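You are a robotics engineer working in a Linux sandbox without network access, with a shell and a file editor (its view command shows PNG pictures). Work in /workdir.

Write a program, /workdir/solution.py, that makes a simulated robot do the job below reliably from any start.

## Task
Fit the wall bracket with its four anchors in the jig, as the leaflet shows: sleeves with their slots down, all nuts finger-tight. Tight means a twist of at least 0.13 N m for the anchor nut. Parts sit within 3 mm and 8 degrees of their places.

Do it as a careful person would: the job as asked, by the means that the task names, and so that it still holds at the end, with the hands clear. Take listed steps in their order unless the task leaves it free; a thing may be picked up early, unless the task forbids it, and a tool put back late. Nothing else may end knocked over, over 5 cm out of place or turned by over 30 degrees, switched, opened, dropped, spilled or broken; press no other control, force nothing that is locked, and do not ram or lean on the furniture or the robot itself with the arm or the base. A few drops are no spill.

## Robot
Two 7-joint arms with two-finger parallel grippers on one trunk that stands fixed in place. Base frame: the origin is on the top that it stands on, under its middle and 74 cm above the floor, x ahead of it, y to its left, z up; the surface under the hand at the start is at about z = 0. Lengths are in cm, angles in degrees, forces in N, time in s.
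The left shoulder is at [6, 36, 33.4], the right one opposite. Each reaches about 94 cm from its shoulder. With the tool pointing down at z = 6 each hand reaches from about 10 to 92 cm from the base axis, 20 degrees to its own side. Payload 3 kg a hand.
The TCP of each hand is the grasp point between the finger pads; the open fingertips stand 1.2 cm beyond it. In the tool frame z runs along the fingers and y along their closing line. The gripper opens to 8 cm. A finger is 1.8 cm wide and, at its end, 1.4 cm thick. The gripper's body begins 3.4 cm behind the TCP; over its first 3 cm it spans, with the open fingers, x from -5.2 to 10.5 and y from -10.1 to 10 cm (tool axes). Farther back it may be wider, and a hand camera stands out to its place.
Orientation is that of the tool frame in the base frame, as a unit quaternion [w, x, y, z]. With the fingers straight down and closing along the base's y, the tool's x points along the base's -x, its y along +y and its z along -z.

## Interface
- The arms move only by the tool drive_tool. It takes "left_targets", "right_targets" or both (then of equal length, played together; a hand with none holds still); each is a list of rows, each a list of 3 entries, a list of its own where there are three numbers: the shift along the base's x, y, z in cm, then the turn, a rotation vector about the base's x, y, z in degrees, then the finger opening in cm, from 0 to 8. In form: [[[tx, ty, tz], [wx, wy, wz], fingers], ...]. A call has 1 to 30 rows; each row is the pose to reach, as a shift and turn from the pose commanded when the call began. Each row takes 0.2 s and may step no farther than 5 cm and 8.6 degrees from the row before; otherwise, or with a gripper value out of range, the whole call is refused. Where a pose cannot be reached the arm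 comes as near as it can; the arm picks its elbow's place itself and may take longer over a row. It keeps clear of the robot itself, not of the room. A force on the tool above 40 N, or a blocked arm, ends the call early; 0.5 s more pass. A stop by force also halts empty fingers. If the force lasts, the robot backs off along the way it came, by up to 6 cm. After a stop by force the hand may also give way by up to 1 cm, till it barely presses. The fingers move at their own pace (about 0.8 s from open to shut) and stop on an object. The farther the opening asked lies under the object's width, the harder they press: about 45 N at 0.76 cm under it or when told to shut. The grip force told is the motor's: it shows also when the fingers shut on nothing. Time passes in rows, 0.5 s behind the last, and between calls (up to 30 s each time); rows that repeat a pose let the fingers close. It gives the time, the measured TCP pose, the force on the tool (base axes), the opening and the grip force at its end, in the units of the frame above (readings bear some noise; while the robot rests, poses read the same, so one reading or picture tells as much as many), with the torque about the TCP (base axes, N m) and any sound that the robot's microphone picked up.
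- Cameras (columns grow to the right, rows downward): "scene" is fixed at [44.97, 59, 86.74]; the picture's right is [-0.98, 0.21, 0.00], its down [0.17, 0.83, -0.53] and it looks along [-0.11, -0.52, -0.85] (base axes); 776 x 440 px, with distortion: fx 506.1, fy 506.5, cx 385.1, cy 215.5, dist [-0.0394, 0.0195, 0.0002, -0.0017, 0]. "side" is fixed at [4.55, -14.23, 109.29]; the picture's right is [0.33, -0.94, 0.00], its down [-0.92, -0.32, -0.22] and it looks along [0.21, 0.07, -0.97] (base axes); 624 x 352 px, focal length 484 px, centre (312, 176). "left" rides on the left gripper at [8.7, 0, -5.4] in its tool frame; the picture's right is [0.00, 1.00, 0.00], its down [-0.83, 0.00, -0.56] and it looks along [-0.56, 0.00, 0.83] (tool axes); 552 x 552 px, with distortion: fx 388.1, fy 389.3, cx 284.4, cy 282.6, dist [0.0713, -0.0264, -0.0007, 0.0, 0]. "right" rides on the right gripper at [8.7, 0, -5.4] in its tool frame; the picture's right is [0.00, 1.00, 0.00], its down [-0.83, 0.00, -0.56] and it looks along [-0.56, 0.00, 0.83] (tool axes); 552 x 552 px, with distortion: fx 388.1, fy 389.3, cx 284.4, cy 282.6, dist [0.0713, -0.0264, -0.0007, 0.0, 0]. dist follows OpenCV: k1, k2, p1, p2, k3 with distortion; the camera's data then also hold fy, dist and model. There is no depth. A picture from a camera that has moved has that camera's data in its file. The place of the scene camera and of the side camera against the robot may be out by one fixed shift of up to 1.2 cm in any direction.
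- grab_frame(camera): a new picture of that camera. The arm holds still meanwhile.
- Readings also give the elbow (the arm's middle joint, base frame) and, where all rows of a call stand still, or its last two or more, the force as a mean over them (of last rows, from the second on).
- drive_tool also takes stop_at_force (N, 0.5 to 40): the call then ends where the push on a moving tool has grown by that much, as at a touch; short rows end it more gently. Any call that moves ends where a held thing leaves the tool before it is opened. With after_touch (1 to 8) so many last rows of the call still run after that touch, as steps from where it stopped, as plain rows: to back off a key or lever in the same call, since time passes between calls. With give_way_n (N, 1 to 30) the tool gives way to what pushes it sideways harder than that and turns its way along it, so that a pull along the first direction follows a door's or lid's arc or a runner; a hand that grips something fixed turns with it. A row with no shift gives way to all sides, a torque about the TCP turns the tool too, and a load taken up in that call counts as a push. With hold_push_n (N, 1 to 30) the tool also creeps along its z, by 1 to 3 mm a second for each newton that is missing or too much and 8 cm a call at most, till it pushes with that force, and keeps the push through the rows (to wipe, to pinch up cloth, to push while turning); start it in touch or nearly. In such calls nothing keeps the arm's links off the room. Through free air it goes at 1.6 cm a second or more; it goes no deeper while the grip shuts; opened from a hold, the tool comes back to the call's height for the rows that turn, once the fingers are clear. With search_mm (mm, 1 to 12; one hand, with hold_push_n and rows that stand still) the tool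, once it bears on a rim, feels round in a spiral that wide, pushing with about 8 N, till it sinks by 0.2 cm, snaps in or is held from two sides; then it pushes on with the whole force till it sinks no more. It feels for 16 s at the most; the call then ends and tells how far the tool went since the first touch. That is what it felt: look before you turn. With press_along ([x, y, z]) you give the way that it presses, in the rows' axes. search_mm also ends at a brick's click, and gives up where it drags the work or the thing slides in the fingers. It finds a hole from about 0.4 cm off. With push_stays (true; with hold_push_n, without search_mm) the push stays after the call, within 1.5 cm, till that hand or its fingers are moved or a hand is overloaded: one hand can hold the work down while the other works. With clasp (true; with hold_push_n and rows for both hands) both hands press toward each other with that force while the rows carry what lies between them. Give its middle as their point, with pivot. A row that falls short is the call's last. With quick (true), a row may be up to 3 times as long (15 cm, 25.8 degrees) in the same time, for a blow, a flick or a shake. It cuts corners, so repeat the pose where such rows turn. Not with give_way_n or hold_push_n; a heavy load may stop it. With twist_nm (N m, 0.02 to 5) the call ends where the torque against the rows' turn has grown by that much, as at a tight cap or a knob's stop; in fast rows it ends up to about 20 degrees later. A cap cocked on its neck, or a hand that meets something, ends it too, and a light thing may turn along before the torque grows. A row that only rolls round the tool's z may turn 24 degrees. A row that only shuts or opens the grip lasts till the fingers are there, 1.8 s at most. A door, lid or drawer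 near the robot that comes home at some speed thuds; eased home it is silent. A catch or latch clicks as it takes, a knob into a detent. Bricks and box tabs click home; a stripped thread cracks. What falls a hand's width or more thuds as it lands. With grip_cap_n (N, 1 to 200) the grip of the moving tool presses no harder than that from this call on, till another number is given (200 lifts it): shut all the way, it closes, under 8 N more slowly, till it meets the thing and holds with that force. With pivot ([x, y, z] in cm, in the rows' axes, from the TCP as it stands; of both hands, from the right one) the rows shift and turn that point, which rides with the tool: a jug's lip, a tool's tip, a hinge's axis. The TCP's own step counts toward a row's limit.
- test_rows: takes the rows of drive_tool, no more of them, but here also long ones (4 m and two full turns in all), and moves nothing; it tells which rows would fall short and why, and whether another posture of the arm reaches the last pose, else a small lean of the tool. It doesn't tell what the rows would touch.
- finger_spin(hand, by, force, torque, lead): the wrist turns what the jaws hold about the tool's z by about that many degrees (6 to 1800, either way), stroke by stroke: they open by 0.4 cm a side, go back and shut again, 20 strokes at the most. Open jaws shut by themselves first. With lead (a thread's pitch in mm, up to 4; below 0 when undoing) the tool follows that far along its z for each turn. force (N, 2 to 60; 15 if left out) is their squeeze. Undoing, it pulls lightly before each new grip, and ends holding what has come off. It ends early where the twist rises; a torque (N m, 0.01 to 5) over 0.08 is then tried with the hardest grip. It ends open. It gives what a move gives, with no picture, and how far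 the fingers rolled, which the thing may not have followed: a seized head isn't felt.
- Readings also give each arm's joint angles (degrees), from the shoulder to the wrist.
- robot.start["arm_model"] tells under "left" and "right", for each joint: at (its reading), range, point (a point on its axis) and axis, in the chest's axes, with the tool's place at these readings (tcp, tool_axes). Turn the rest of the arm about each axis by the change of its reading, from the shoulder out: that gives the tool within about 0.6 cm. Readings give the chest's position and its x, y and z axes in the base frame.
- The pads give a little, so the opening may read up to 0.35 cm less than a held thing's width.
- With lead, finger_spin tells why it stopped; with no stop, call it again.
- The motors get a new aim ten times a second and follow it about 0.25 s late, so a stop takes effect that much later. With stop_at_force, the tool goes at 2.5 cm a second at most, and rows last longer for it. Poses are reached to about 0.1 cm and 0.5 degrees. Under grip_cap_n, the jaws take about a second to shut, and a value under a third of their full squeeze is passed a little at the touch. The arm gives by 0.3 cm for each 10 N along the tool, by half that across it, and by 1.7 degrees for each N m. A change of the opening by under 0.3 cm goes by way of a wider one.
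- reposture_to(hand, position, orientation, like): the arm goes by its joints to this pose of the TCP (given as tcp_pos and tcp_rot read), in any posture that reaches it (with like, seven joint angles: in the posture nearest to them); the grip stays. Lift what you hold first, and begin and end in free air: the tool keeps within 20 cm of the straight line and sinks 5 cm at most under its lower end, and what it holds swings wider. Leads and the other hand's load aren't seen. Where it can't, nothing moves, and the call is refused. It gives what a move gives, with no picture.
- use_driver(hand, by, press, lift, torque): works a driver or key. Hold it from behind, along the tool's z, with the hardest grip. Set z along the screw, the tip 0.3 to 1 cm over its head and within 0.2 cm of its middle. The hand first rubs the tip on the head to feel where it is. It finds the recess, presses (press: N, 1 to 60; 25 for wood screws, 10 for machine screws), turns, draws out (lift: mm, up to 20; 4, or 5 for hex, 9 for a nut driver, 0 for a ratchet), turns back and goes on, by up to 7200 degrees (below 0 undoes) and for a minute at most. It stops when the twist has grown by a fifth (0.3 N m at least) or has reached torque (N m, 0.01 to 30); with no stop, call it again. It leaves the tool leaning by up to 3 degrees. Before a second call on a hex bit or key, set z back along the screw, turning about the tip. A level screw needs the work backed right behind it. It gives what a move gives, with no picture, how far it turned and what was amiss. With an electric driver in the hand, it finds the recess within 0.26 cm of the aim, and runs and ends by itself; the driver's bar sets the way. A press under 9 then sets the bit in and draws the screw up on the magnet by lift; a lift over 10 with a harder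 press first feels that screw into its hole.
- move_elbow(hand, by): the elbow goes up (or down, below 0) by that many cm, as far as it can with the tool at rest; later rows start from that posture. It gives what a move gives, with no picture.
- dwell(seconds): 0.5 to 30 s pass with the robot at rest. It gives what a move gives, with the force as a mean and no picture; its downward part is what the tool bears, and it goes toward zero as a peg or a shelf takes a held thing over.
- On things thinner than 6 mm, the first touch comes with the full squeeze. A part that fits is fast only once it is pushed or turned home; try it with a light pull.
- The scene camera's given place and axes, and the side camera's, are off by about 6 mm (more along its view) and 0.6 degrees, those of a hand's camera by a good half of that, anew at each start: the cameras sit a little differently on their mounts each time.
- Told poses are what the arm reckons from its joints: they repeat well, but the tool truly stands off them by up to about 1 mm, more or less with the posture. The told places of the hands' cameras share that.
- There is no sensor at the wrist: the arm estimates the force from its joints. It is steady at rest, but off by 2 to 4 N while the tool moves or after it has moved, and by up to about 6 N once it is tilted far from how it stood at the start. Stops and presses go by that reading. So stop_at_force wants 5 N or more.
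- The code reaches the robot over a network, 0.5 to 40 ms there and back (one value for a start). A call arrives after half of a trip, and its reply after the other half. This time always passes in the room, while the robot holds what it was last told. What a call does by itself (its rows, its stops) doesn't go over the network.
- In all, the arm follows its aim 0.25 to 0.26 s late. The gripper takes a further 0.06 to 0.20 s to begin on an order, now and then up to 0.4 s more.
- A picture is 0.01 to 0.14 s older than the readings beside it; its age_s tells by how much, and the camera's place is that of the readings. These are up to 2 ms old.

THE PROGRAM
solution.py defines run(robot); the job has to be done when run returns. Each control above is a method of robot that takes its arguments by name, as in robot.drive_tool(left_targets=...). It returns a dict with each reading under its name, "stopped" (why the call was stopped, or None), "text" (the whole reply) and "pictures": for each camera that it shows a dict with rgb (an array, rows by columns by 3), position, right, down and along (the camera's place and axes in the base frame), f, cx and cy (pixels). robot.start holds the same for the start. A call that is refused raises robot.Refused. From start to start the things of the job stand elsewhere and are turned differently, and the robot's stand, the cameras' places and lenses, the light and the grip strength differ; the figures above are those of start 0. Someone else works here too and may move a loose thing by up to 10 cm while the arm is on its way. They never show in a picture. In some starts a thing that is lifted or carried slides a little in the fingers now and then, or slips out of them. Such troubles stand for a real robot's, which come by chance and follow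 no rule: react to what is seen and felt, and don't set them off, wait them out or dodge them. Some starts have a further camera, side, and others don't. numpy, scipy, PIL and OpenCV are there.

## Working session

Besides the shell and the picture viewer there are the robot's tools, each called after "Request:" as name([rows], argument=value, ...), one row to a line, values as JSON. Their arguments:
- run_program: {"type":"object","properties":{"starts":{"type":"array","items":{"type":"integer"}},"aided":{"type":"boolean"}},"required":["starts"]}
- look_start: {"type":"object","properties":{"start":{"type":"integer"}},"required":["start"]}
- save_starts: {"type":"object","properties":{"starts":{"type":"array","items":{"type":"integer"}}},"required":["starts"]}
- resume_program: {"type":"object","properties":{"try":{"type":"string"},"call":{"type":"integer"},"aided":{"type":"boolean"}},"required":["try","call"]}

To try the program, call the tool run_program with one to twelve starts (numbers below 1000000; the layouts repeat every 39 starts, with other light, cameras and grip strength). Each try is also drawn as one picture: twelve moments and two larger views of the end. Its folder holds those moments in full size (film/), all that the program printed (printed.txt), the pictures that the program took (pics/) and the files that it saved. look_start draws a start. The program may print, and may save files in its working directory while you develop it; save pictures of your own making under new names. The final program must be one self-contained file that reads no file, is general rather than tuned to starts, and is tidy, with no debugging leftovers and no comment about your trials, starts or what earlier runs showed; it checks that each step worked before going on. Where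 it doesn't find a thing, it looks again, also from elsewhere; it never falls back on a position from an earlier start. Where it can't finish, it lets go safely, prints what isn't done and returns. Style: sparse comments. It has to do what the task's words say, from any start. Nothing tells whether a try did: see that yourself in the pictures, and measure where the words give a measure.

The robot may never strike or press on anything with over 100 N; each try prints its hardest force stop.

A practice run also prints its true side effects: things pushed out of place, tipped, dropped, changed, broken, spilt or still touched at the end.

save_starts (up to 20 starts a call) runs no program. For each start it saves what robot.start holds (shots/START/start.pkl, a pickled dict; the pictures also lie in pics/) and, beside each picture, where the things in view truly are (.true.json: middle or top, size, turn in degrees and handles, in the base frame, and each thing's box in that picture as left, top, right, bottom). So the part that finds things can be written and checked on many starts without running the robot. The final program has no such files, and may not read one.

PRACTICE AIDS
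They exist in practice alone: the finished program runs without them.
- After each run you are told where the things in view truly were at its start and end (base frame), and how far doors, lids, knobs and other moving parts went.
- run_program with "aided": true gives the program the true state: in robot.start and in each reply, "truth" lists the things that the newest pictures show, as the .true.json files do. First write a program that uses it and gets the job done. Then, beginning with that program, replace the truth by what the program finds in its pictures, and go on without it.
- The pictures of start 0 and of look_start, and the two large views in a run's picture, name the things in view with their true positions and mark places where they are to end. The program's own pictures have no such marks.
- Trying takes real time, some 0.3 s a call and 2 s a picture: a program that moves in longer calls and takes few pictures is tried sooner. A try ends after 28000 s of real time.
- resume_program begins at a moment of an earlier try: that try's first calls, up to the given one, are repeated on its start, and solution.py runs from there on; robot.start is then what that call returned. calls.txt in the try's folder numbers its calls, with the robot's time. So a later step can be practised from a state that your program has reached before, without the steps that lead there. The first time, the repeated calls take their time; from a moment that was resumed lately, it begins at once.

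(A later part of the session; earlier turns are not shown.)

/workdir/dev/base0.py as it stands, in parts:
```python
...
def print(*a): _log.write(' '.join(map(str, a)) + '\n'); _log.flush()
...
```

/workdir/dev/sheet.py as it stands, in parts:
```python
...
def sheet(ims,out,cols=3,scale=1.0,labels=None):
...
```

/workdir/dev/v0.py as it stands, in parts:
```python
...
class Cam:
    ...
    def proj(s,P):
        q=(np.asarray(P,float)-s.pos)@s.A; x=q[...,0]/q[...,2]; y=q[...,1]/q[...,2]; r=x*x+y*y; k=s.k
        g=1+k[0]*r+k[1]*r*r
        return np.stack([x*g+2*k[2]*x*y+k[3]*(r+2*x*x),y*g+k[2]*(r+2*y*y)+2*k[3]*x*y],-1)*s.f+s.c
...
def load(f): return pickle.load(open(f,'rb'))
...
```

```bash
cd /workdir; cat dev/m1.py; cat dev/sheet.py dev/truth.py; cat dev/e5.py; cat dev/e4.py
```

```text
from v0 import *
ps=[load(f) for f in sorted(glob.glob('/workdir/runs/003_start0/snap_00[1-6]*'))]
c=Cam(ps[1]); print(c.hit(np.array([[123,176],[468,174],[468,412],[123,414]]),1.2), c.hit(np.array([[190,229],[402,228],[400,360],[190,360]]),2.))
def model(x,cam):
    jx,jy,yaw,a,b,zt,sa,sb,r,zr=x
    R=Rot.from_euler('z',yaw,degrees=True).as_matrix(); o=np.array([jx,jy,0]); L=[]
    for i in(-1,1):
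        L.append(seg([i*a,-b,zt],[i*a,b,zt],[i,0,0])+(-1,)); L.append(seg([-a,i*b,zt],[a,i*b,zt],[0,i,0])+(-1,))
        for j in(-1,1): L.append(circ([i*sa,j*sb,zr],r)+(1,))
    P=np.vstack([l[0] for l in L])@R.T+o; N=np.vstack([l[1] for l in L])@R.T; pol=np.concatenate([np.full(len(l[0]),l[2]) for l in L])
    vis=((cam.pos-P)*N).sum(1)<0
    # near side: silhouette is the bottom edge
    P2=P.copy(); P2[:,2]=np.where(vis,P[:,2],np.where(pol>0,zt,0))
    return P2,N,pol,vis|(pol>0)
for usetcp in(False,True):
  x=np.r_[np.zeros(6),31.6,-3,0,6,8.7,1.2,3.2,5.2,1.9,2.0]
  for w in(10,8,5,3,2,2):
    E=[]
    for p in ps:
        c=Cam(p,x[:6],usetcp); P,N,pol,v=model(x[6:],c); e,n,ok=edges(c,gray(p),P,N,pol,w); E.append((e,n,ok&v))
    def res(x):
        out=[]
        for p,(e,n,ok) in zip(ps,E):
            c=Cam(p,x[:6],usetcp); out.append(((c.proj(model(x[6:],c)[0])-e)*n).sum(1)[ok])
        return np.concatenate(out)
    x=least_squares(res,x,loss='cauchy',f_scale=max(.4,w/5)).x
  print(x,np.median(abs(res(x))))
sheet([draw(Cam(p,x[:6],True),model(x[6:],Cam(p,x[:6],True))[0],1) for p in ps],'/tmp/a.png')
import sys,cv2,numpy as np,glob,pickle
def sheet(ims,out,cols=3,scale=1.0,labels=None):
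    h=max(i.shape[0] for i in ims); w=max(i.shape[1] for i in ims)
    L=[]
    for k,i in enumerate(ims):
        c=np.zeros((h,w,3),np.uint8); c[:i.shape[0],:i.shape[1]]=i if i.ndim==3 else i[...,None]
        c=cv2.resize(c,None,fx=scale,fy=scale,interpolation=cv2.INTER_CUBIC if scale>1 else cv2.INTER_AREA)
        if labels: cv2.putText(c,str(labels[k]),(3,14),0,0.5,(255,255,0),1)
        L.append(c)
    while len(L)%cols: L.append(L[0]*0)
    cv2.imwrite(out,np.vstack([np.hstack(L[i:i+cols]) for i in range(0,len(L),cols)])[:,:,::-1])
def rd(f): return pickle.load(open(f,'rb'))['rgb'] if f.endswith('pkl') else cv2.imread(f)[:,:,::-1]
if __name__=='__main__':
    fs=sys.argv[4:]
    sheet([rd(f) for f in fs],sys.argv[1],int(sys.argv[2]),float(sys.argv[3]),[f.split('/')[-1] for f in fs])
import json,glob,numpy as np
def truth(s):
    out=[]
    for f in glob.glob(f'/workdir/shots/{s}/pics/*.true.json'):
        for t in json.load(open(f))['things']:
            if not any(o['name']==t['name'] and o['centre']==t['centre'] for o in out): out.append(t)
    return out
if __name__=='__main__':
  keys=set()
  for s in range(40):
    T=truth(s)
    print('==',s)
    for n in sorted(set(t['name'] for t in T)):
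        L=[t for t in T if t['name']==n]
        for t in L: keys|=set(t)
        print('  ',n[-6:],len(L),' '.join(f"({t['centre'][0]:.0f},{t['centre'][1]:.0f},{t['centre'][2]:.1f}|{t['yaw']:.0f}"+(f" T{t['tilt']}" if t['tilt'] else '')+')' for t in (L if n not in('anchor bolt','anchor washer') else [L[0],L[-1]])))
  print(keys)
J = np.array([32.02, -2.05]); S = [J + [a * 3.2, b * 5.2] for a, b in ((-1, -1), (1, -1), (-1, 1), (1, 1))]
def tr(b, name, near):
    T = [t for t in b.last.get('truth', []) if name in t['name'] and np.hypot(*(np.array(t['centre'][:2]) - near[:2])) < 2.5]
    print('   TRUTH', [(t['centre'], t['yaw'], t['tilt'], t['foot_top_z']) for t in T])
def pick(b, h, p, yaw, pitch=0, g=4, up=20, shut=0, pics=True, **kw):
    R = ori(yaw, pitch); p = np.array(p, float)
    b.go(h, [p[0], p[1], up], R, g, quiet=True)
    b.go(h, p + [0, 0, 3.5], hold=1, quiet=True); pics and b.snap(h, '_pre')
    b.go(h, p, stop_at_force=10)
    b.go(h, g=shut, **kw); pics and b.snap(h, '_grip')
    b.go(h, [p[0], p[1], up], hold=1); b.snap(h, '_held')
def put(b, h, xy, z0, z1, yaw, pitch=0, g=3.2, up=20, name='', search=True):
    R = ori(yaw, pitch)
    b.go(h, [*xy, up], R, quiet=True)
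    b.go(h, [*xy, z0 + 0.5], hold=2); b.snap(h, '_over')
    r = b.go(h, [*xy, z1 - 0.5], step=0.5, stop_at_force=7)
    print('   reached', b.pose(h)[0], 'want', z1)
    if b.pose(h)[0][2] > z1 + 0.3 and search:
        b.snap(h, '_stuck'); tr(b, name, xy)
        r = b.call('drive_tool', **{h + '_targets': [[[0, 0, 0], [0, 0, 0], b.cmd[h][2]]] * 3}, hold_push_n=10, search_mm=4, press_along=[0, 0, -1])
        b.cmd[h][:2] = b.pose(h)
        print('   reached', b.pose(h)[0], 'want', z1)
    b.snap(h, '_in'); tr(b, name, xy)
    b.go(h, g=g); b.go(h, [*xy, max(z1 + 4, 13)], hold=1); b.snap(h, '_out'); tr(b, name, xy)
    b.go(h, [*xy, up], quiet=True)


def run(robot):
    b = Bot(robot); h = 'right'
    b.go(h, [35, -10, 19])
    for k, (p, yw) in enumerate([((19.9, -6.8, .5), 18), ((36.7, -18.2, .5), 57)]):
        print('== nut', k)
        pick(b, h, [p[0], p[1], p[2] + .75], yw, g=4, up=18, grip_cap_n=200)
        xy = S[k] + [[0, 0], [.12, 0], [0, 0]][k]
        b.go(h, [*xy, 18], ori(40)); b.go(h, [*xy, 12.4], hold=2); b.snap(h, '_over')
        b.go(h, [*xy, 11], step=.3, stop_at_force=6); b.snap(h, '_touch'); tr(b, 'nut', xy)
        for i in range(4):
            r = b.call('finger_spin', hand=h, by=[360, 720, 1800, 1800][i] if k != 1 else 1800, lead=1.75, **({'torque': .2} if k else {}))
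            print('spin', r['clock'], b.pose(h)[0], r[h + '_finger_gap'], r[h + '_ft_force'], r[h + '_wrist_torque'], r[h + '_joint angles'], b.dt)
            b.snap(h, '_spun'); tr(b, 'nut', xy)
        b.cmd[h] = list(b.pose(h)) + [r[h + '_finger_gap']]
        b.go(h, g=3.4); b.go(h, [*xy, 18])
    b.look(h, [32, -2, 9], 20, 0, 20)
J = np.array([32.02, -2.05]); S = [J + [a * 3.2, b * 5.2] for a, b in ((-1, -1), (1, -1), (-1, 1), (1, 1))]
def tr(b, name, near):
    T = [t for t in b.last.get('truth', []) if name in t['name'] and np.hypot(*(np.array(t['centre'][:2]) - near[:2])) < 2.5]
    print('   TRUTH', [(t['centre'], t['yaw'], t['tilt'], t['foot_top_z']) for t in T])
def pick(b, h, p, yaw, pitch=0, g=4, up=20, shut=0, pics=True, **kw):
    R = ori(yaw, pitch); p = np.array(p, float)
    b.go(h, [p[0], p[1], up], R, g, quiet=True)
    b.go(h, p + [0, 0, 3.5], hold=1, quiet=True); pics and b.snap(h, '_pre')
    b.go(h, p, stop_at_force=10)
    b.go(h, g=shut, **kw); pics and b.snap(h, '_grip')
    b.go(h, [p[0], p[1], up], hold=1); b.snap(h, '_held')
def put(b, h, xy, z0, z1, yaw, pitch=0, g=3.2, up=20, name='', search=True):
    R = ori(yaw, pitch)
    b.go(h, [*xy, up], R, quiet=True)
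    b.go(h, [*xy, z0 + 0.5], hold=2); b.snap(h, '_over')
    r = b.go(h, [*xy, z1 - 0.5], step=0.5, stop_at_force=7)
    print('   reached', b.pose(h)[0], 'want', z1)
    if b.pose(h)[0][2] > z1 + 0.3 and search:
        b.snap(h, '_stuck'); tr(b, name, xy)
        r = b.call('drive_tool', **{h + '_targets': [[[0, 0, 0], [0, 0, 0], b.cmd[h][2]]] * 3}, hold_push_n=10, search_mm=4, press_along=[0, 0, -1])
        b.cmd[h][:2] = b.pose(h)
        print('   reached', b.pose(h)[0], 'want', z1)
    b.snap(h, '_in'); tr(b, name, xy)
    b.go(h, g=g); b.go(h, [*xy, max(z1 + 4, 13)], hold=1); b.snap(h, '_out'); tr(b, name, xy)
    b.go(h, [*xy, up], quiet=True)

def run(robot):
    b = Bot(robot)
    b.go('left', [35, 50, 35], ori(0)); b.go('right', [30, -10, 28])
    for k, (p, yw) in enumerate([((15, 8.4), -78), ((16.8, 13.1), -123), ((18.7, 17.7), -90), ((20.5, 22.4), -107)]):
        print('== bolt', k)
        pick(b, 'right', [*p, 9.8], 20, up=21, pics=False)
        put(b, 'right', S[k], 10.8, 9.8, 20 + (30 - yw + 30) % 60 - 30, up=21, name='bolt')
    b.go('right', [30, -40, 30], ori(0))
    for k, (p, yw, pitch) in enumerate([((47.5, 2.9), 0, -10), ((47.3, 22.6), 0, 0), ((32, 40.9), 10, 20), ((20.4, 30.8), -20, 35)]):
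        print('== sleeve', k)
        pick(b, 'left', [*p, 5.2], yw, pitch, up=19, pics=False)
        put(b, 'left', S[k], 15.8, 8.1 if k < 2 else 10.5, 0 if k < 2 else 20, pitch, up=19, name='sleeve', g=2.8)
    b.go('left', [35, 50, 35], ori(0))
    h = 'right'
    print('== bracket')
    pick(b, h, [43.4, -35.7, 3.4], 43, g=6.5, up=17)
    put(b, h, J, 14, 12.2, -0.15, up=17, name='bracket', g=6.5)
    b.look(h, [32, -2, 9], 20, 0, 20)
    for k, p in enumerate([(28.5, -17.6), (28.6, -22.6), (28.7, -27.6), (28.8, -32.5)]):
        print('== washer', k)
        pick(b, h, [*p, 2.55 if k < 2 else 2.75], 90, g=4, up=16, grip_cap_n=[200, 15, 200, 15][k])
        put(b, h, S[k] + [[0, 0], [.1, 0], [0, .15], [0, 0]][k], 11.2, 10.35, 90, up=16, name='washer', g=3.4)
    b.look(h, [32, -2, 9], 20, 0, 20)
    for k, (p, yw) in enumerate([((21.3, -20.5, 1.7), 46), ((19.9, -6.8, .5), 48), ((36.7, -18.2, .5), -33)]):
        print('== nut', k)
        pick(b, h, [p[0], p[1], p[2] + .75], (yw + 90 + 30) % 60 - 30, g=4, up=17, grip_cap_n=200)
        xy = S[k] + [[0, 0], [.12, 0], [0, 0]][k]
        b.go(h, [*xy, 17], ori(0)); b.go(h, [*xy, 12.4], hold=2); b.snap(h, '_over')
        b.go(h, [*xy, 11], step=.3, stop_at_force=6); b.snap(h, '_touch'); tr(b, 'nut', xy)
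        for i in range(4):
            r = b.call('finger_spin', hand=h, by=[720, 1800, 1800, 1800][i] if k != 1 else 1800, lead=1.75, **({'torque': .2} if k else {}))
            print('spin', r['clock'], b.pose(h)[0], r[h + '_finger_gap'], r[h + '_ft_force'], r[h + '_wrist_torque'], r[h + '_joint angles'], b.dt)
            b.snap(h, '_spun'); tr(b, 'nut', xy)
            if i and 'twist' in r['text']: break
        b.cmd[h] = list(b.pose(h)) + [r[h + '_finger_gap']]
        b.go(h, g=3.4); b.go(h, [*xy, 17])
    b.look(h, [32, -2, 9], 20, 0, 20)
```

View /workdir/start0/pics/000_scene.png

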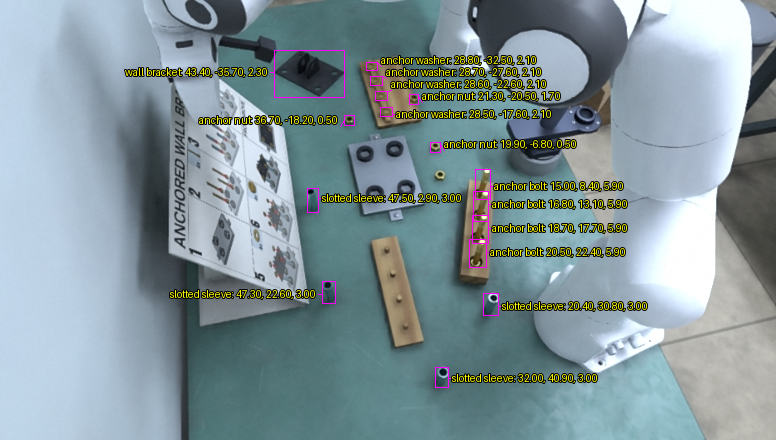

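View /workdir/start0/pics/000_left.png

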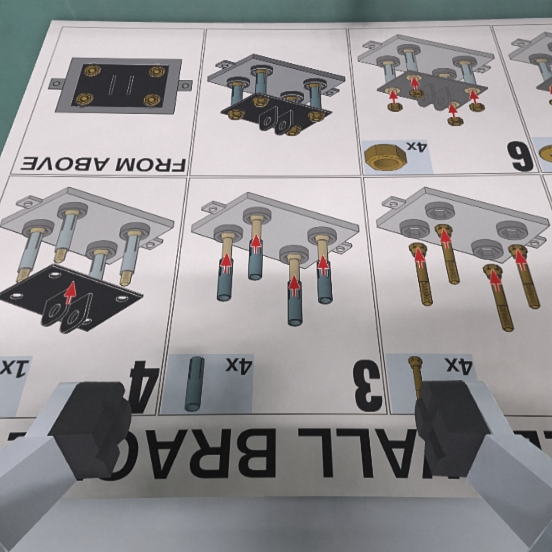

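```bash
cd /workdir; python3 dev/truth.py | cut -c1-150 | awk '/==/{printf "\n%s",$0;next}{printf "%s",$0}' | sed 's/  */ /g' | head -42; python3 -c "
import pickle
d=pickle.load(open('shots/0/start.pkl','rb'))
print(d.keys()); print(d['arm_model'])"
```

```text
== 0 r bolt 4 (20,22,5.9|-107) (15,8,5.9|-78) or nut 3 (21,-20,1.7|46) (20,-7,0.5|48) (37,-18,0.5|-33) washer 4 (28,-18,2.1|-89) (29,-32,2.1|-89) sleeve 4 (48,3,3.0|60) (32,41,3.0|-63) (20,31,3.0|-80) (47,23,3.0|69) racket 1 (43,-36,2.3|-47)
== 1 r bolt 4 (26,44,5.9|-107) (21,30,5.9|-78) or nut 3 (18,22,0.5|147) (13,14,0.5|64) (46,-14,0.5|-77) washer 4 (27,-11,2.1|-72) (32,-25,2.1|-72) sleeve 4 (45,37,4.2|142) (44,13,3.0|141) (26,5,4.2|-67) (31,23,3.0|-148) racket 1 (44,-3,2.3|97)
== 2 r bolt 4 (18,23,5.9|-96) (16,8,5.9|-67) or nut 3 (20,-14,0.5|-160) (32,5,1.7|-3) (33,0,1.7|168) washer 4 (30,-21,2.1|-92) (30,-36,2.1|-92) sleeve 4 (29,10,3.0|-85) (23,38,3.0|61) (32,-6,4.2|-48) (38,9,3.0|-51) racket 1 (40,-22,2.3|-94)
== 3 r bolt 4 (20,49,5.9|-78) (22,34,5.9|-49) or nut 3 (31,6,0.8|165 T18) (23,-20,0.5|-166) (22,9,0.5|-77) washer 4 (16,8,2.1|-86) (17,-7,2.1|-86) sleeve 4 (48,26,3.0|11) (18,25,3.0|-108) (35,49,3.0|-57) (48,13,3.0|118) racket 1 (43,-8,2.3|-77)
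== 4 r bolt 4 (25,48,5.9|-93) (23,33,5.9|-64) or nut 3 (41,29,0.5|24) (19,-21,0.5|164) (37,-14,0.5|-42) washer 4 (17,6,2.1|-54) (25,-6,2.1|-54) sleeve 4 (45,54,3.0|91) (36,31,0.8|-73 T90) (16,46,3.0|138) (40,35,3.0|41) racket 1 (47,-12,2.3|97)
== 5 r bolt 4 (17,50,5.9|-70) (21,36,5.9|-41) or nut 3 (21,15,0.5|-110) (52,4,0.5|136) (34,6,0.5|-104 T180) washer 4 (28,1,2.1|-90) (28,-14,2.1|-90) sleeve 4 (32,60,3.0|-53) (42,55,3.0|102) (23,10,3.0|68) (19,27,3.0|-58) racket 1 (41,-15,2.3|175)
== 6 r bolt 4 (23,43,5.9|-80) (25,28,5.9|-51) or nut 3 (34,-13,0.5|83) (41,-8,0.5|-75) (40,-17,0.5|-114) washer 4 (13,-8,2.1|-59) (21,-20,2.1|-59) sleeve 4 (42,13,3.0|155) (40,50,3.0|-72) (38,43,4.2|-143) (23,4,3.0|-101) racket 1 (50,-20,2.3|82)
== 7 r bolt 4 (22,37,5.9|-80) (24,22,5.9|-51) or nut 3 (28,2,1.7|26) (16,4,0.5|-113) (4,-14,0.5|-8) washer 4 (25,-14,2.1|-69) (30,-28,2.1|-69) sleeve 4 (38,31,3.0|-151) (14,24,3.0|27) (26,16,3.0|116) (40,15,3.0|177) racket 1 (43,-29,2.3|-177)
== 8 r bolt 4 (24,49,5.9|-75) (27,34,5.9|-46) or nut 3 (16,-22,0.5|-104) (33,3,0.5|-10) (14,22,0.5|172) washer 4 (20,3,2.1|-76) (24,-11,2.1|-76) sleeve 4 (40,35,3.0|146) (45,38,3.0|27) (43,51,3.0|-40) (16,41,3.0|146) racket 1 (44,-1,2.3|-93)
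== 9 r bolt 4 (28,38,5.9|-122) (19,26,5.9|-93) or nut 3 (47,10,0.5|27) (7,-21,0.5|-1) (46,-21,0.5|85) washer 4 (29,-10,2.1|-93) (28,-25,2.1|-93) sleeve 4 (41,27,3.0|119) (24,4,3.0|25) (30,8,4.2|154) (39,45,3.0|-34) racket 1 (44,-5,2.3|-89)
== 10 r bolt 4 (19,26,5.9|-121) (10,14,5.9|-92) or nut 3 (44,-24,0.5|156) (31,5,1.7|-41) (54,-20,0.5|81) washer 4 (22,-7,2.1|-104) (19,-22,2.1|-104) sleeve 4 (37,42,0.8|82 T90) (29,13,4.2|171) (41,32,3.0|-124) (33,11,4.2|0) racket 1 (42,-8,2.3|-178)
== 11 r bolt 4 (21,49,5.9|-80) (23,34,5.9|-51) or nut 3 (22,12,0.5|-58) (47,27,0.5|-88) (38,-19,0.5|-28) washer 4 (29,-1,2.1|-82) (31,-16,2.1|-82) sleeve 4 (15,26,3.0|-68) (34,21,4.2|-133) (49,33,3.0|-70) (22,18,3.0|-147) racket 1 (43,-8,2.3|-176)
== 12 r bolt 4 (12,21,5.9|-78) (14,6,5.9|-49) or nut 3 (24,-18,0.5|-54) (33,-18,0.5|-79) (28,-11,1.7|-126) washer 4 (26,-30,2.1|-88) (27,-45,2.1|-88) sleeve 4 (33,31,3.0|-8) (34,8,3.0|82) (16,-0,3.0|-69) (40,-9,3.0|-150) racket 1 (36,-35,2.3|-94)
== 13 r bolt 4 (24,37,5.9|-115) (16,24,5.9|-86) or nut 3 (28,-35,0.5|33) (39,-7,0.5|138) (19,9,0.5|42) washer 4 (33,-9,2.1|-92) (33,-24,2.1|-92) sleeve 4 (38,18,3.0|-18) (24,12,3.0|161) (41,8,3.0|-148) (40,28,3.0|32) racket 1 (47,-24,2.3|121)
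== 14 r bolt 4 (25,53,5.9|-78) (27,38,5.9|-49) or nut 3 (25,26,1.0|85 T90) (15,16,0.5|-39) (21,17,0.5|-56) washer 4 (21,-2,2.1|-79) (23,-17,2.1|-79) sleeve 4 (17,47,3.0|60) (22,29,3.0|173) (18,56,3.0|169) (40,18,3.0|-116) racket 1 (41,-3,2.3|-156)
== 15 r bolt 4 (28,48,5.9|-94) (26,34,5.9|-65) or nut 3 (17,6,0.5|-83) (26,22,1.7|-153) (34,21,1.7|40) washer 4 (29,-1,2.1|-88) (30,-16,2.1|-88) sleeve 4 (18,52,3.0|-72) (15,43,3.0|64) (42,55,3.0|-112) (27,60,3.0|-32) racket 1 (42,-7,2.3|-167)
== 16 r bolt 4 (19,48,5.9|-69) (24,33,5.9|-40) or nut 3 (17,14,0.5|-102) (29,-19,0.5|93) (32,21,1.7|121) washer 4 (16,6,2.1|-78) (20,-9,2.1|-78) sleeve 4 (42,42,3.0|-82) (23,24,3.0|-163) (24,17,3.0|154) (20,23,3.0|26) racket 1 (41,3,2.3|-3)
== 17 r bolt 4 (24,40,5.9|-102) (20,26,5.9|-73) or nut 3 (17,13,0.5|116) (40,6,0.5|110) (14,1,0.5|-150) washer 4 (29,-10,2.1|-90) (29,-25,2.1|-90) sleeve 4 (44,13,3.0|10) (30,50,3.0|39) (24,12,3.0|-43) (36,-6,3.0|-18) racket 1 (39,-21,2.3|-101)
== 18 r bolt 4 (20,46,5.9|-66) (25,32,5.9|-37) or nut 3 (19,11,0.5|151) (35,16,1.7|105) (29,20,1.7|-109) washer 4 (31,-4,2.1|-88) (32,-19,2.1|-88) sleeve 4 (43,26,3.0|138) (43,52,3.0|-152) (19,53,3.0|-94) (37,11,4.2|-68) racket 1 (43,-3,2.3|84)
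== 19 r bolt 4 (20,21,5.9|-118) (12,8,5.9|-89) or nut 3 (33,-15,1.7|148) (22,-10,0.5|123) (17,-13,0.5|-153) washer 4 (23,-32,2.1|-86) (24,-47,2.1|-86) sleeve 4 (32,-7,4.2|56) (26,0,3.0|-127) (20,-4,3.0|6) (17,-4,3.0|45) racket 1 (42,-43,2.3|-65)
== 20 r bolt 4 (23,38,5.9|-113) (17,25,5.9|-84) or nut 3 (36,-20,0.5|-3) (21,10,0.5|-132) (38,-9,0.5|121) washer 4 (21,-12,2.1|-82) (23,-27,2.1|-82) sleeve 4 (41,40,3.0|-122) (42,22,0.8|101 T90) (30,48,3.0|133) (22,4,3.0|-65) racket 1 (54,-21,2.3|-27)
== 21 r bolt 4 (20,25,5.9|-115) (12,12,5.9|-86) or nut 3 (48,-3,0.5|-138) (17,1,0.5|-171) (34,-1,1.7|-121) washer 4 (23,-16,2.1|-74) (27,-30,2.1|-74) sleeve 4 (28,6,4.2|-56) (31,-5,4.2|114) (41,15,3.0|26) (46,9,3.0|87) racket 1 (42,-34,2.3|117)
== 22 r bolt 4 (21,48,5.9|-92) (20,33,5.9|-63) or nut 3 (7,20,0.5|162) (38,12,0.5|171) (28,-26,0.5|26) washer 4 (21,-2,2.1|-107) (16,-16,2.1|-107) sleeve 4 (39,55,3.0|138) (28,58,3.0|144) (42,25,3.0|88) (14,15,3.0|-4) racket 1 (40,-16,2.3|-143)
== 23 r bolt 4 (27,39,5.9|-122) (18,27,5.9|-93) or nut 3 (15,2,0.5|-36) (39,-18,0.5|152) (18,11,0.5|145) washer 4 (29,-11,2.1|-90) (30,-26,2.1|-90) sleeve 4 (45,14,3.0|-47) (42,7,3.0|-11) (27,19,3.0|41) (33,15,4.2|109) racket 1 (42,-6,2.3|-179)
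== 24 r bolt 4 (26,52,5.9|-82) (27,37,5.9|-53) or nut 3 (45,13,0.5|-35) (24,2,0.5|118) (39,2,0.5|40) washer 4 (31,-5,2.1|-95) (29,-20,2.1|-95) sleeve 4 (20,56,3.0|-98) (19,38,3.0|-35) (43,30,3.0|-112) (39,45,4.2|113) racket 1 (56,-12,2.3|-144)
== 25 r bolt 4 (29,46,5.9|-90) (27,31,5.9|-61) or nut 3 (41,26,0.5|-156) (45,6,0.5|86) (28,-12,0.5|152) washer 4 (17,8,2.1|-88) (18,-7,2.1|-88) sleeve 4 (21,40,3.0|-4) (43,11,3.0|-19) (21,17,3.0|-22) (35,51,3.0|-23) racket 1 (43,-7,2.3|-88)
== 26 r bolt 4 (22,35,5.9|-113) (16,22,5.9|-84) or nut 3 (15,-19,0.5|-8) (38,10,1.7|-68) (26,11,1.7|-175) washer 4 (32,-10,2.1|-88) (33,-24,2.1|-88) sleeve 4 (21,16,3.0|-134) (29,37,0.8|-98 T90) (39,46,3.0|96) (34,16,4.2|99) racket 1 (44,-26,2.3|86)
== 27 r bolt 4 (18,21,5.9|-86) (18,6,5.9|-57) or nut 3 (42,0,0.5|79) (24,-22,0.5|-180) (28,-45,0.5|117) washer 4 (35,-24,2.1|-92) (34,-38,2.1|-92) sleeve 4 (26,4,4.2|-83) (23,14,3.0|-16) (42,28,3.0|-20) (40,34,3.0|106) racket 1 (47,-32,2.3|113)
== 28 r bolt 4 (25,51,5.9|-82) (26,36,5.9|-53) or nut 3 (33,-1,0.5|5) (45,22,0.5|33) (16,24,0.5|101) washer 4 (24,2,2.1|-114) (18,-12,2.1|-114) sleeve 4 (48,28,3.0|-9) (48,15,3.0|-16) (19,36,3.0|62) (18,33,3.0|33) racket 1 (43,-16,2.3|-88)
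== 29 r bolt 4 (23,53,5.9|-78) (25,38,5.9|-49) or nut 3 (50,-4,0.5|120) (8,-18,0.5|-16) (30,-23,0.5|-37) washer 4 (28,2,2.1|-99) (26,-13,2.1|-99) sleeve 4 (32,25,4.2|171) (31,38,3.0|60) (42,18,3.0|-73) (17,35,3.0|72) racket 1 (42,-16,2.3|80)
== 30 r bolt 4 (15,14,5.9|-92) (14,-1,5.9|-63) or nut 3 (45,-42,0.5|91) (16,-25,0.5|120) (40,-40,0.5|31) washer 4 (23,-32,2.1|-84) (25,-47,2.1|-84) sleeve 4 (34,1,3.0|-161) (30,-14,4.2|-114) (31,8,3.0|-105) (47,7,3.0|33) racket 1 (42,-26,2.3|4)
== 31 r bolt 4 (21,40,5.9|-88) (20,25,5.9|-59) or nut 3 (44,10,0.5|-71) (12,-12,0.5|1) (30,9,1.7|150) washer 4 (30,-9,2.1|-86) (31,-24,2.1|-86) sleeve 4 (30,32,3.0|49) (22,14,3.0|-80) (46,38,3.0|-114) (15,24,3.0|132) racket 1 (40,-12,2.3|93)
== 32 r bolt 4 (21,42,5.9|-70) (26,27,5.9|-41) or nut 3 (20,8,0.5|-53) (2,-11,0.5|-78) (35,-32,0.5|72) washer 4 (28,-9,2.1|-77) (31,-24,2.1|-77) sleeve 4 (45,41,0.8|-66 T90) (46,27,3.0|128) (23,49,3.0|57) (33,7,4.2|117) racket 1 (44,-17,2.3|-1)
== 33 r bolt 4 (17,15,5.9|-101) (13,1,5.9|-72) or nut 3 (40,-52,0.5|115) (18,-9,0.5|-51) (22,-16,0.5|140) washer 4 (29,-30,2.1|-88) (29,-45,2.1|-88) sleeve 4 (48,3,3.0|27) (33,-8,4.2|66) (44,25,3.0|-163) (39,14,0.8|88 T90) racket 1 (42,-27,2.3|176)
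== 34 r bolt 4 (11,22,5.9|-77) (13,7,5.9|-48) or nut 3 (36,10,0.5|-170) (47,-4,0.5|-137) (32,1,1.7|114) washer 4 (28,-21,2.1|-89) (29,-36,2.1|-89) sleeve 4 (30,38,3.0|157) (36,22,4.2|1) (42,2,3.0|-118) (23,11,3.0|-5) racket 1 (39,-33,2.3|85)
== 35 r bolt 4 (25,51,5.9|-92) (24,36,5.9|-63) or nut 3 (21,13,0.5|162) (38,2,0.5|-110) (9,-11,0.5|91) washer 4 (30,-3,2.1|-89) (30,-18,2.1|-89) sleeve 4 (16,48,3.0|-126) (25,18,3.0|113) (32,10,4.2|-131) (42,40,3.0|-137) racket 1 (47,-12,2.3|49)
== 36 r bolt 4 (13,21,5.9|-51) (21,9,5.9|-22) or nut 3 (30,-2,1.0|95 T90) (31,-12,1.7|-93) (19,-5,0.5|-61) washer 4 (24,-32,2.1|-73) (28,-46,2.1|-73) sleeve 4 (22,-0,3.0|104) (36,9,0.8|89 T90) (42,27,3.0|-163) (28,-20,4.2|103) racket 1 (42,-32,2.3|-13)
== 37 r bolt 4 (25,30,5.9|-117) (17,18,5.9|-88) or nut 3 (30,0,1.7|101) (35,-32,0.5|-62) (18,-16,0.5|128) washer 4 (29,-20,2.1|-90) (29,-35,2.1|-90) sleeve 4 (28,39,3.0|-171) (39,39,0.8|-171 T90) (48,-5,3.0|-99) (27,-13,3.0|87) racket 1 (51,-30,2.3|164)
== 38 r bolt 4 (28,52,5.9|-91) (26,37,5.9|-62) or nut 3 (17,23,0.5|88) (17,4,0.5|139) (24,-25,0.5|-153) washer 4 (28,2,2.1|-91) (28,-12,2.1|-91) sleeve 4 (20,31,3.0|88) (44,38,3.0|149) (42,12,3.0|161) (19,35,3.0|-103) racket 1 (41,-17,2.3|-73)
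== 39 r bolt 4 (20,22,5.9|-107) (15,8,5.9|-78) or nut 3 (21,-20,1.7|46) (20,-7,0.5|48) (37,-18,0.5|-33) washer 4 (28,-18,2.1|-89) (29,-32,2.1|-89) sleeve 4 (48,3,3.0|60) (32,41,3.0|-63) (20,31,3.0|-80) (47,23,3.0|69) racket 1 (43,-36,2.3|-47){'name', 'centre', 'box', 'foot_top_z', 'yaw', 'size', 'tilt'}dict_keys(['stopped', 'text', 'clock', 'left_tcp_pos', 'left_tcp_rot', 'left_ft_force', 'left_wrist_torque', 'left_finger_gap', 'left_grasp_force', 'left_joint angles', 'left_elbow', 'right_tcp_pos', 'right_tcp_rot', 'right_ft_force', 'right_wrist_torque', 'right_finger_gap', 'right_grasp_force', 'right_joint angles', 'right_elbow', 'chest position', 'chest axes', 'pictures', 'arm_model'])
{'left': {'at': [31.72, 21.15, 5.23, 96.5, -2.09, 62.44, 37.55], 'range': [[-164.0, 164.0], [-99.0, 99.0], [-164.0, 164.0], [6.0, 174.0], [-164.0, 164.0], [-33.0, 179.0], [-209.0, 119.0]], 'point': [[6.0, 36.0, 0.0], [6.0, 36.0, 0.0], [15.7, 30.01, 29.48], [21.82, 25.34, 26.51], [52.01, 2.49, 16.06], [52.01, 2.49, 16.06], [58.98, -2.88, 5.36]], 'axis': [[0.0, 0.0, -1.0], [0.5258, 0.8506, 0.0], [-0.3069, 0.1897, -0.9326], [0.5959, 0.8024, -0.0329], [-0.7026, 0.5408, 0.4625], [0.6097, 0.7926, -0.0006], [0.0001, 0.0006, 1.0]], 'slides': [False, False, False, False, False, False, False], 'tcp': [58.98, -2.89, -4.64], 'tool_axes': [[-1.0, 0.0003, 0.0001], [0.0003, 1.0, -0.0006], [-0.0001, -0.0006, -1.0]]}, 'right': {'at': [-25.28, -25.42, -0.19, 141.73, -0.09, 63.68, -25.41], 'range': [[-164.0, 164.0], [-99.0, 99.0], [-164.0, 164.0], [6.0, 174.0], [-164.0, 164.0], [-33.0, 179.0], [-209.0, 119.0]], 'point': [[6.0, -36.0, 0.0], [6.0, -36.0, 0.0], [-6.26, -30.21, 28.55], [0.46, -33.42, 32.09], [34.85, -49.77, 22.46], [34.85, -49.77, 22.46], [42.8, -53.55, 11.76]], 'axis': [[0.0, 0.0, 1.0], [0.4271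, 0.9042, 0.0], [-0.3881, 0.1833, 0.9032], [0.4298, 0.9029, 0.0015], [0.8096, -0.3847, -0.4433], [0.4292, 0.9032, 0.0001], [0.0001, 0.0001, -1.0]], 'slides': [False, False, False, False, False, False, False], 'tcp': [42.8, -53.55, 1.76], 'tool_axes': [[-1.0, 0.0002, -0.0001], [0.0002, 1.0, 0.0001], [0.0001, 0.0001, -1.0]]}}
```

```bash
cd /workdir; ls runs/003_start0 runs/005_start0 runs/006_start78 runs/007_start39 | tr '\n' ' ' | sed 's/snap_//g; s/.pkl//g'; echo; grep -n "spin\|>>" runs/007_start39/log.txt | cut -c1-330 | head -30
```

```text
runs/003_start0: calls.txt film film.png pics printed.txt 001_left 002_left 003_left 004_left 005_left 006_left 007_left 008_right 009_right 010_right 011_right 012_right 013_right solution.py  runs/005_start0: calls.txt film film.png log.txt pics printed.txt 001_right_pre 002_right_grip 003_right_held 004_right_over 005_right_in 006_right_out 007_right_pre 008_right_grip 009_right_held 010_right_over 011_right_stuck 012_right_in 013_right_out 014_right_pre 015_right_grip 016_right_held 017_right_over 018_right_stuck 019_right_in 020_right_out 021_right_pre 022_right_grip 023_right_held 024_right_over 025_right_stuck 026_right_in 027_right_out 028_right 029_right 030_left_pre 031_left_grip 032_left_held 033_left_over 034_left_in 035_left_out 036_left_pre 037_left_grip 038_left_held 039_left_over 040_left_in 041_left_out 042_left_pre 043_left_grip 044_left_held 045_left_over 046_left_stuck 047_left_in 048_left_out 049_left_pre 050_left_grip 051_left_held 052_left_over 053_left_in 054_left_out 055_left 056_left 057_right 058_right solution.py  runs/006_start78: calls.txt film film.png log.txt pics printed.txt 001_right_held 002_right_over 003_right_stuck 004_right_in 005_right_out 006_right_held 007_right_over 008_right_in 009_right_out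 010_right_held 011_right_over 012_right_in 013_right_out 014_right_held 015_right_over 016_right_in 017_right_out 018_left_held 019_left_over 020_left_in 021_left_out 022_left_held 023_left_over 024_left_in 025_left_out 026_left_held 027_left_over 028_left_in 029_left_out 030_left_held 031_left_over 032_left_stuck 033_left_in 034_left_out 035_right_pre 036_right_grip 037_right_held 038_right_over 039_right_in 040_right_out 041_right 042_right_pre 043_right_grip 044_right_held 045_right_over 046_right_stuck 047_right_in 048_right_out 049_right_pre 050_right_grip 051_right_held 052_right_over 053_right_stuck 054_right_in 055_right_out 056_right_pre 057_right_grip 058_right_held 059_right_over 060_right_stuck 061_right_in 062_right_out 063_right_pre 064_right_grip 065_right_held 066_right_over 067_right_stuck 068_right_in 069_right_out 070_right 071_right_pre 072_right_grip 073_right_held 074_right_over 075_right_touch 076_right_spun 077_right_spun 078_right_spun 079_right_spun 080_right_pre 081_right_grip 082_right_held 083_right_over 084_right_touch 085_right_spun 086_right_spun 087_right_spun 088_right_spun 089_right_pre 090_right_grip 091_right_held 092_right_over 093_right_touch 094_right_spun 095_right_spun 096_right_spun 097_right_spun 098_right solution.py  runs/007_start39: calls.txt film film.png log.txt pics printed.txt 001_right_pre 002_right_grip 003_right_held 004_right_over 005_right_touch 006_right_spun 007_right_spun 008_right_spun 009_right_spun 010_right_pre 011_right_grip 012_right_held 013_right_over 014_right_touch 015_right_spun 016_right_spun 017_right_spun 018_right_spun 019_right solution.py 
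12:   >> drive_tool ["stopped in row 4 (right hand): the force on the tool changed by as much as was asked; the commanded pose now lies on the row's line, as far along as the tool got"]
16:   >> finger_spin ['fingers rolled: 360.0', 'strokes: 4']
17:spin 267.3 [28.78 -7.2  11.58] 2.96 [0.7, -0.5, -0.5] [0.09, -0.11, 0.02] [-19.2, -8.3, 75.9, 161.2, 21.8, 22.7, -4.2] 28.065213441848755
20:   >> finger_spin ['fingers rolled: 720.0', 'strokes: 6']
21:spin 317.6 [28.77 -7.21 11.18] 2.96 [0.5, -0.2, -0.6] [-0.09, -0.19, 0.15] [-4.9, -3.3, 58.5, 161.8, 7.8, 20.5, 6.3] 68.0674409866333
24:   >> finger_spin ['fingers rolled: 1030.0', 'strokes: 7']
25:spin 383.2 [28.68 -7.2  10.99] 2.96 [-0.2, -0.7, -1.3] [-0.02, -0.23, 0.02] [-29.7, -12.6, 89.0, 160.3, 33.5, 24.0, 118.1] 93.27650904655457
28:   >> finger_spin ['fingers rolled: 42.0', 'strokes: 4', 'stopped: it turns too hard, or the strokes slip, at about 0.38 N m']
29:spin 428.9 [28.62 -7.23 10.86] 5.0 [0.5, -0.8, -2.8] [0.07, -0.07, 0.02] [0.1, -2.1, 52.9, 162.1, 4.1, 19.6, -59.4] 44.330662965774536
44:   >> drive_tool ["stopped in row 4 (right hand): the force on the tool changed by as much as was asked; the commanded pose now lies on the row's line, as far along as the tool got"]
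48:   >> finger_spin ['fingers rolled: 90.0', 'strokes: 2', 'stopped: the grip shut on nothing']
49:spin 463.9 [35.26 -7.24 11.54] 0.0 [0.6, -0.7, -0.5] [0.01, -0.12, 0.08] [-31.9, 11.4, 71.4, 153.5, -25.6, 24.9, -67.6] 18.194299697875977
52:   >> finger_spin ['fingers rolled: 0.0', 'strokes: 0', 'stopped: the jaws are shut, and hold nothing']
53:spin 466.0 [35.26 -7.24 11.54] 0.0 [0.9, -0.5, -0.7] [-0.01, -0.09, 0.1] [-31.9, 11.4, 71.4, 153.5, -25.6, 24.9, -67.6] 1.1202714443206787
56:   >> finger_spin ['fingers rolled: 0.0', 'strokes: 0', 'stopped: the jaws are shut, and hold nothing']
57:spin 468.1 [35.26 -7.24 11.54] 0.0 [0.5, -0.7, -0.6] [0.0, -0.09, 0.09] [-31.9, 11.4, 71.4, 153.5, -25.6, 24.9, -67.6] 0.9837839603424072
60:   >> finger_spin ['fingers rolled: 0.0', 'strokes: 0', 'stopped: the jaws are shut, and hold nothing']
61:spin 470.2 [35.26 -7.24 11.54] 0.0 [0.4, -0.9, -0.5] [0.0, -0.11, 0.08] [-31.9, 11.4, 71.4, 153.5, -25.6, 24.9, -67.6] 0.9692564010620117
```

```bash
cd /workdir; R=runs/006_start78; python3 dev/sheet.py /tmp/a.png 3 1 $R/snap_007* $R/snap_023* $R/snap_035* $R/snap_038* $R/snap_041* $R/snap_045* $R/snap_071* $R/snap_074* runs/007_start39/snap_007*
```

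```text
(no output)
```

View /tmp/a.png

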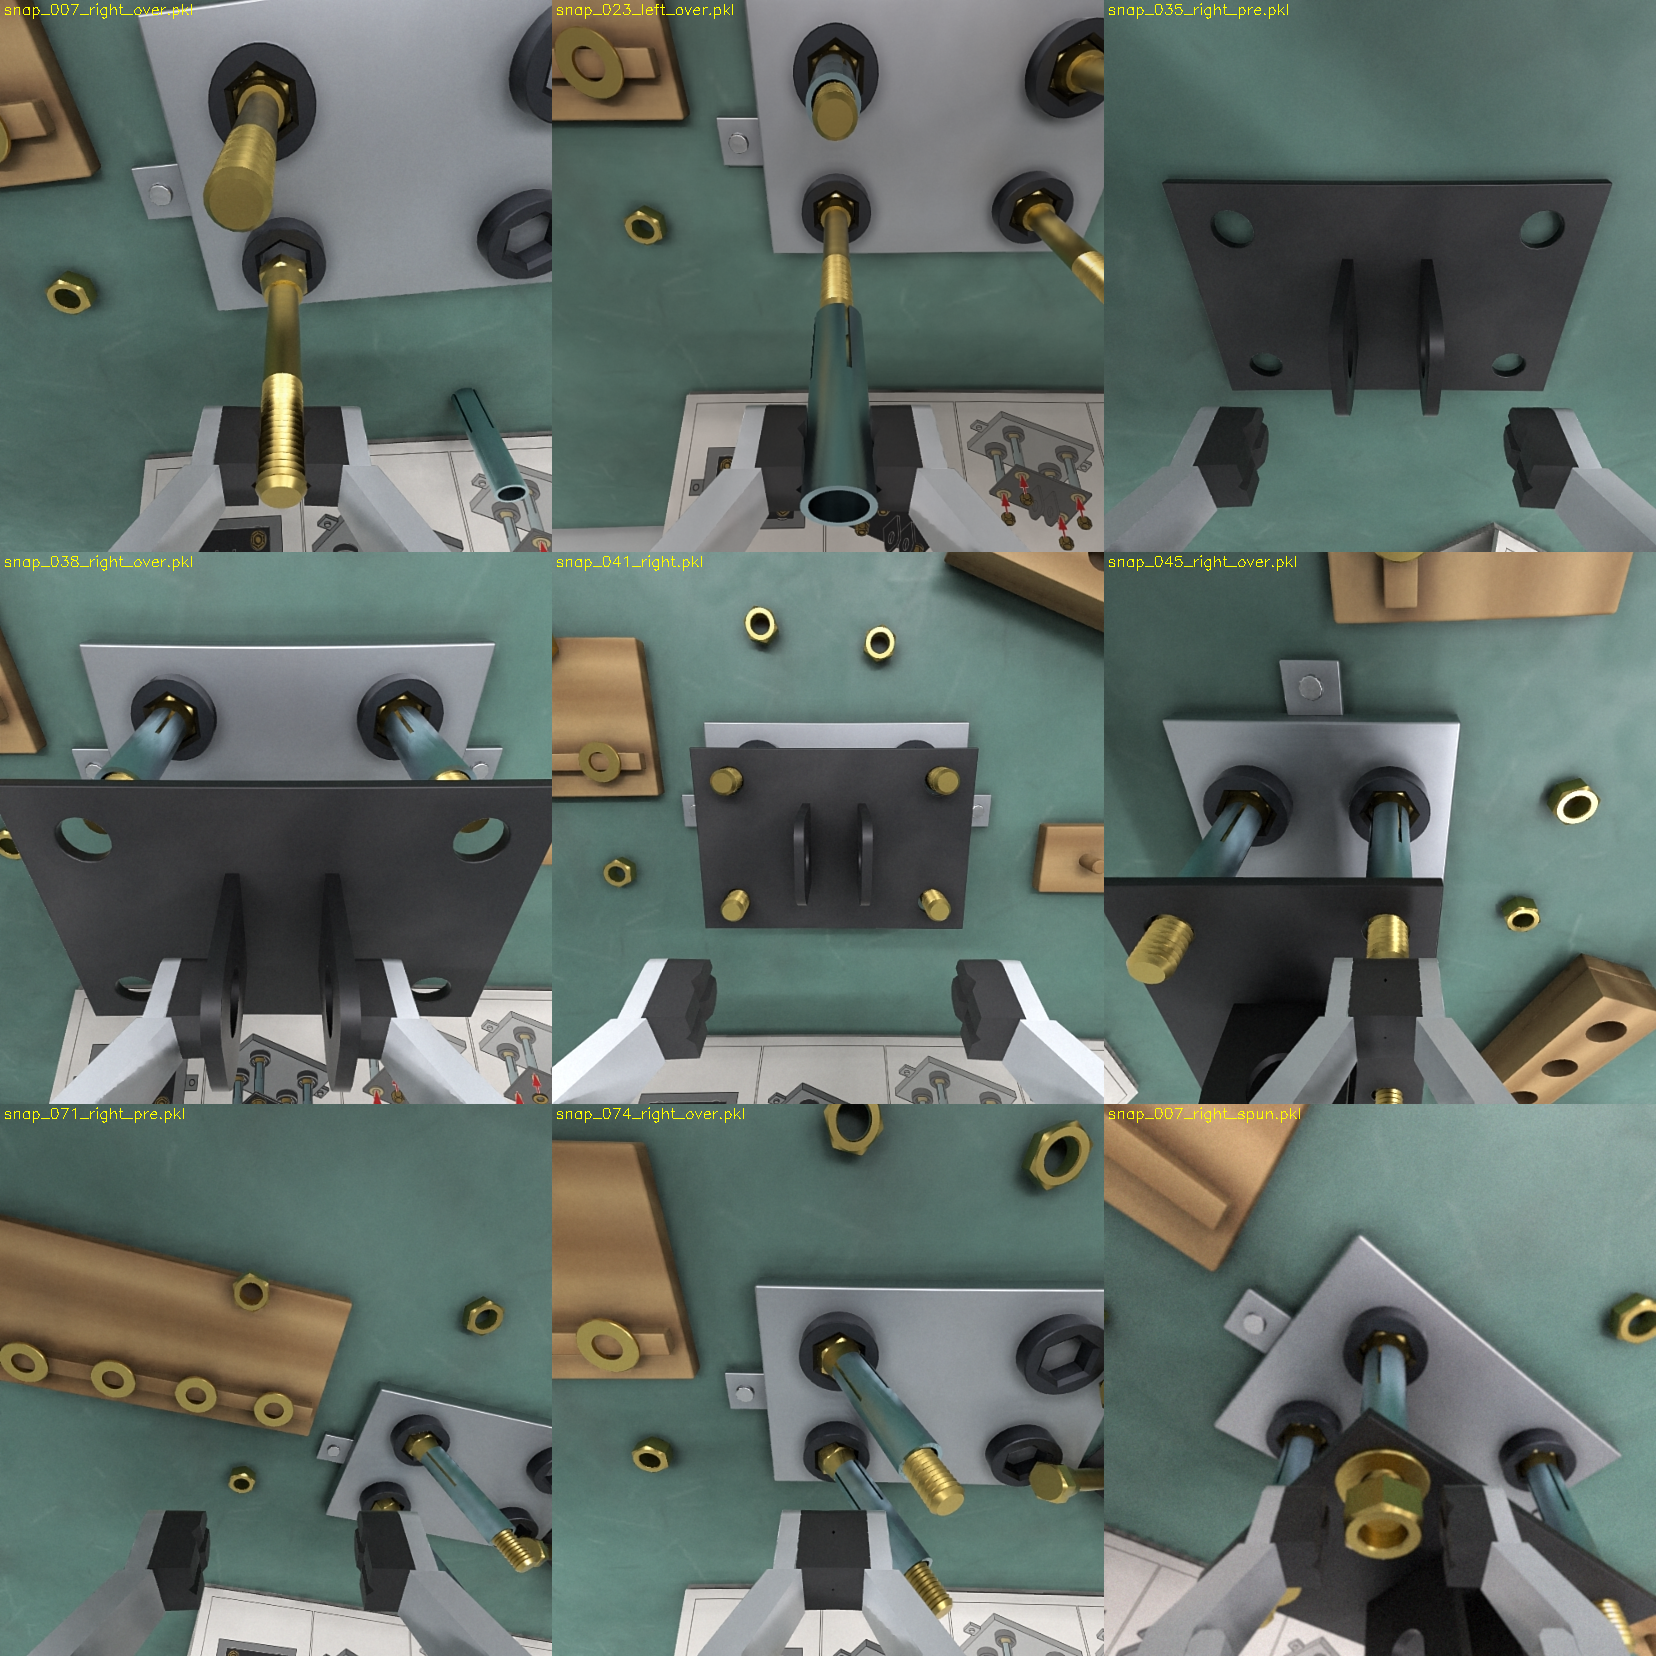

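```bash
cd /workdir/dev; cat > /tmp/t.py <<'E'
from v0 import *
p=load('/workdir/runs/003_start0/snap_002_left.pkl')
cal=np.array([.29,.28,-.31,-.38,.15,.34])
c=Cam(p,cal,True); t,R=p['tcp']
# rectify on tool plane x=0.9
ys=np.arange(-8,8,.025); zs=np.arange(-3,2.5,.025)
Y,Z=np.meshgrid(ys,zs); P=t+np.stack([0*Y+.9,Y,Z],-1)@R.T; uv=c.proj(P).astype(np.float32)
a=cv2.remap(p['rgb'],uv[...,0],uv[...,1],cv2.INTER_CUBIC)
for y in range(-8,9): a[:,min(int((y+8)*40),639)]//=2
for z in range(-3,3): a[int((z+3)*40)]//=2
L=[a]
p=load('/workdir/runs/006_start78/snap_045_right_over.pkl')
import glob
for f in ['003_start0/snap_009_right','003_start0/snap_010_right','003_start0/snap_011_right','003_start0/snap_007_left','003_start0/snap_012_right']:
    L.append(load('/workdir/runs/'+f+'.pkl')['rgb'])
sheet(L,'/tmp/a.png',3)
E
PYTHONPATH=. python3 /tmp/t.py
```

```text
Traceback (most recent call last):
  File "/tmp/t.py", line 1, in <module>
    from v0 import *
  File "/workdir/dev/v0.py", line 1, in <module>
    import pickle,glob,numpy as np,cv2,sys
ModuleNotFoundError: No module named 'cv2'
```

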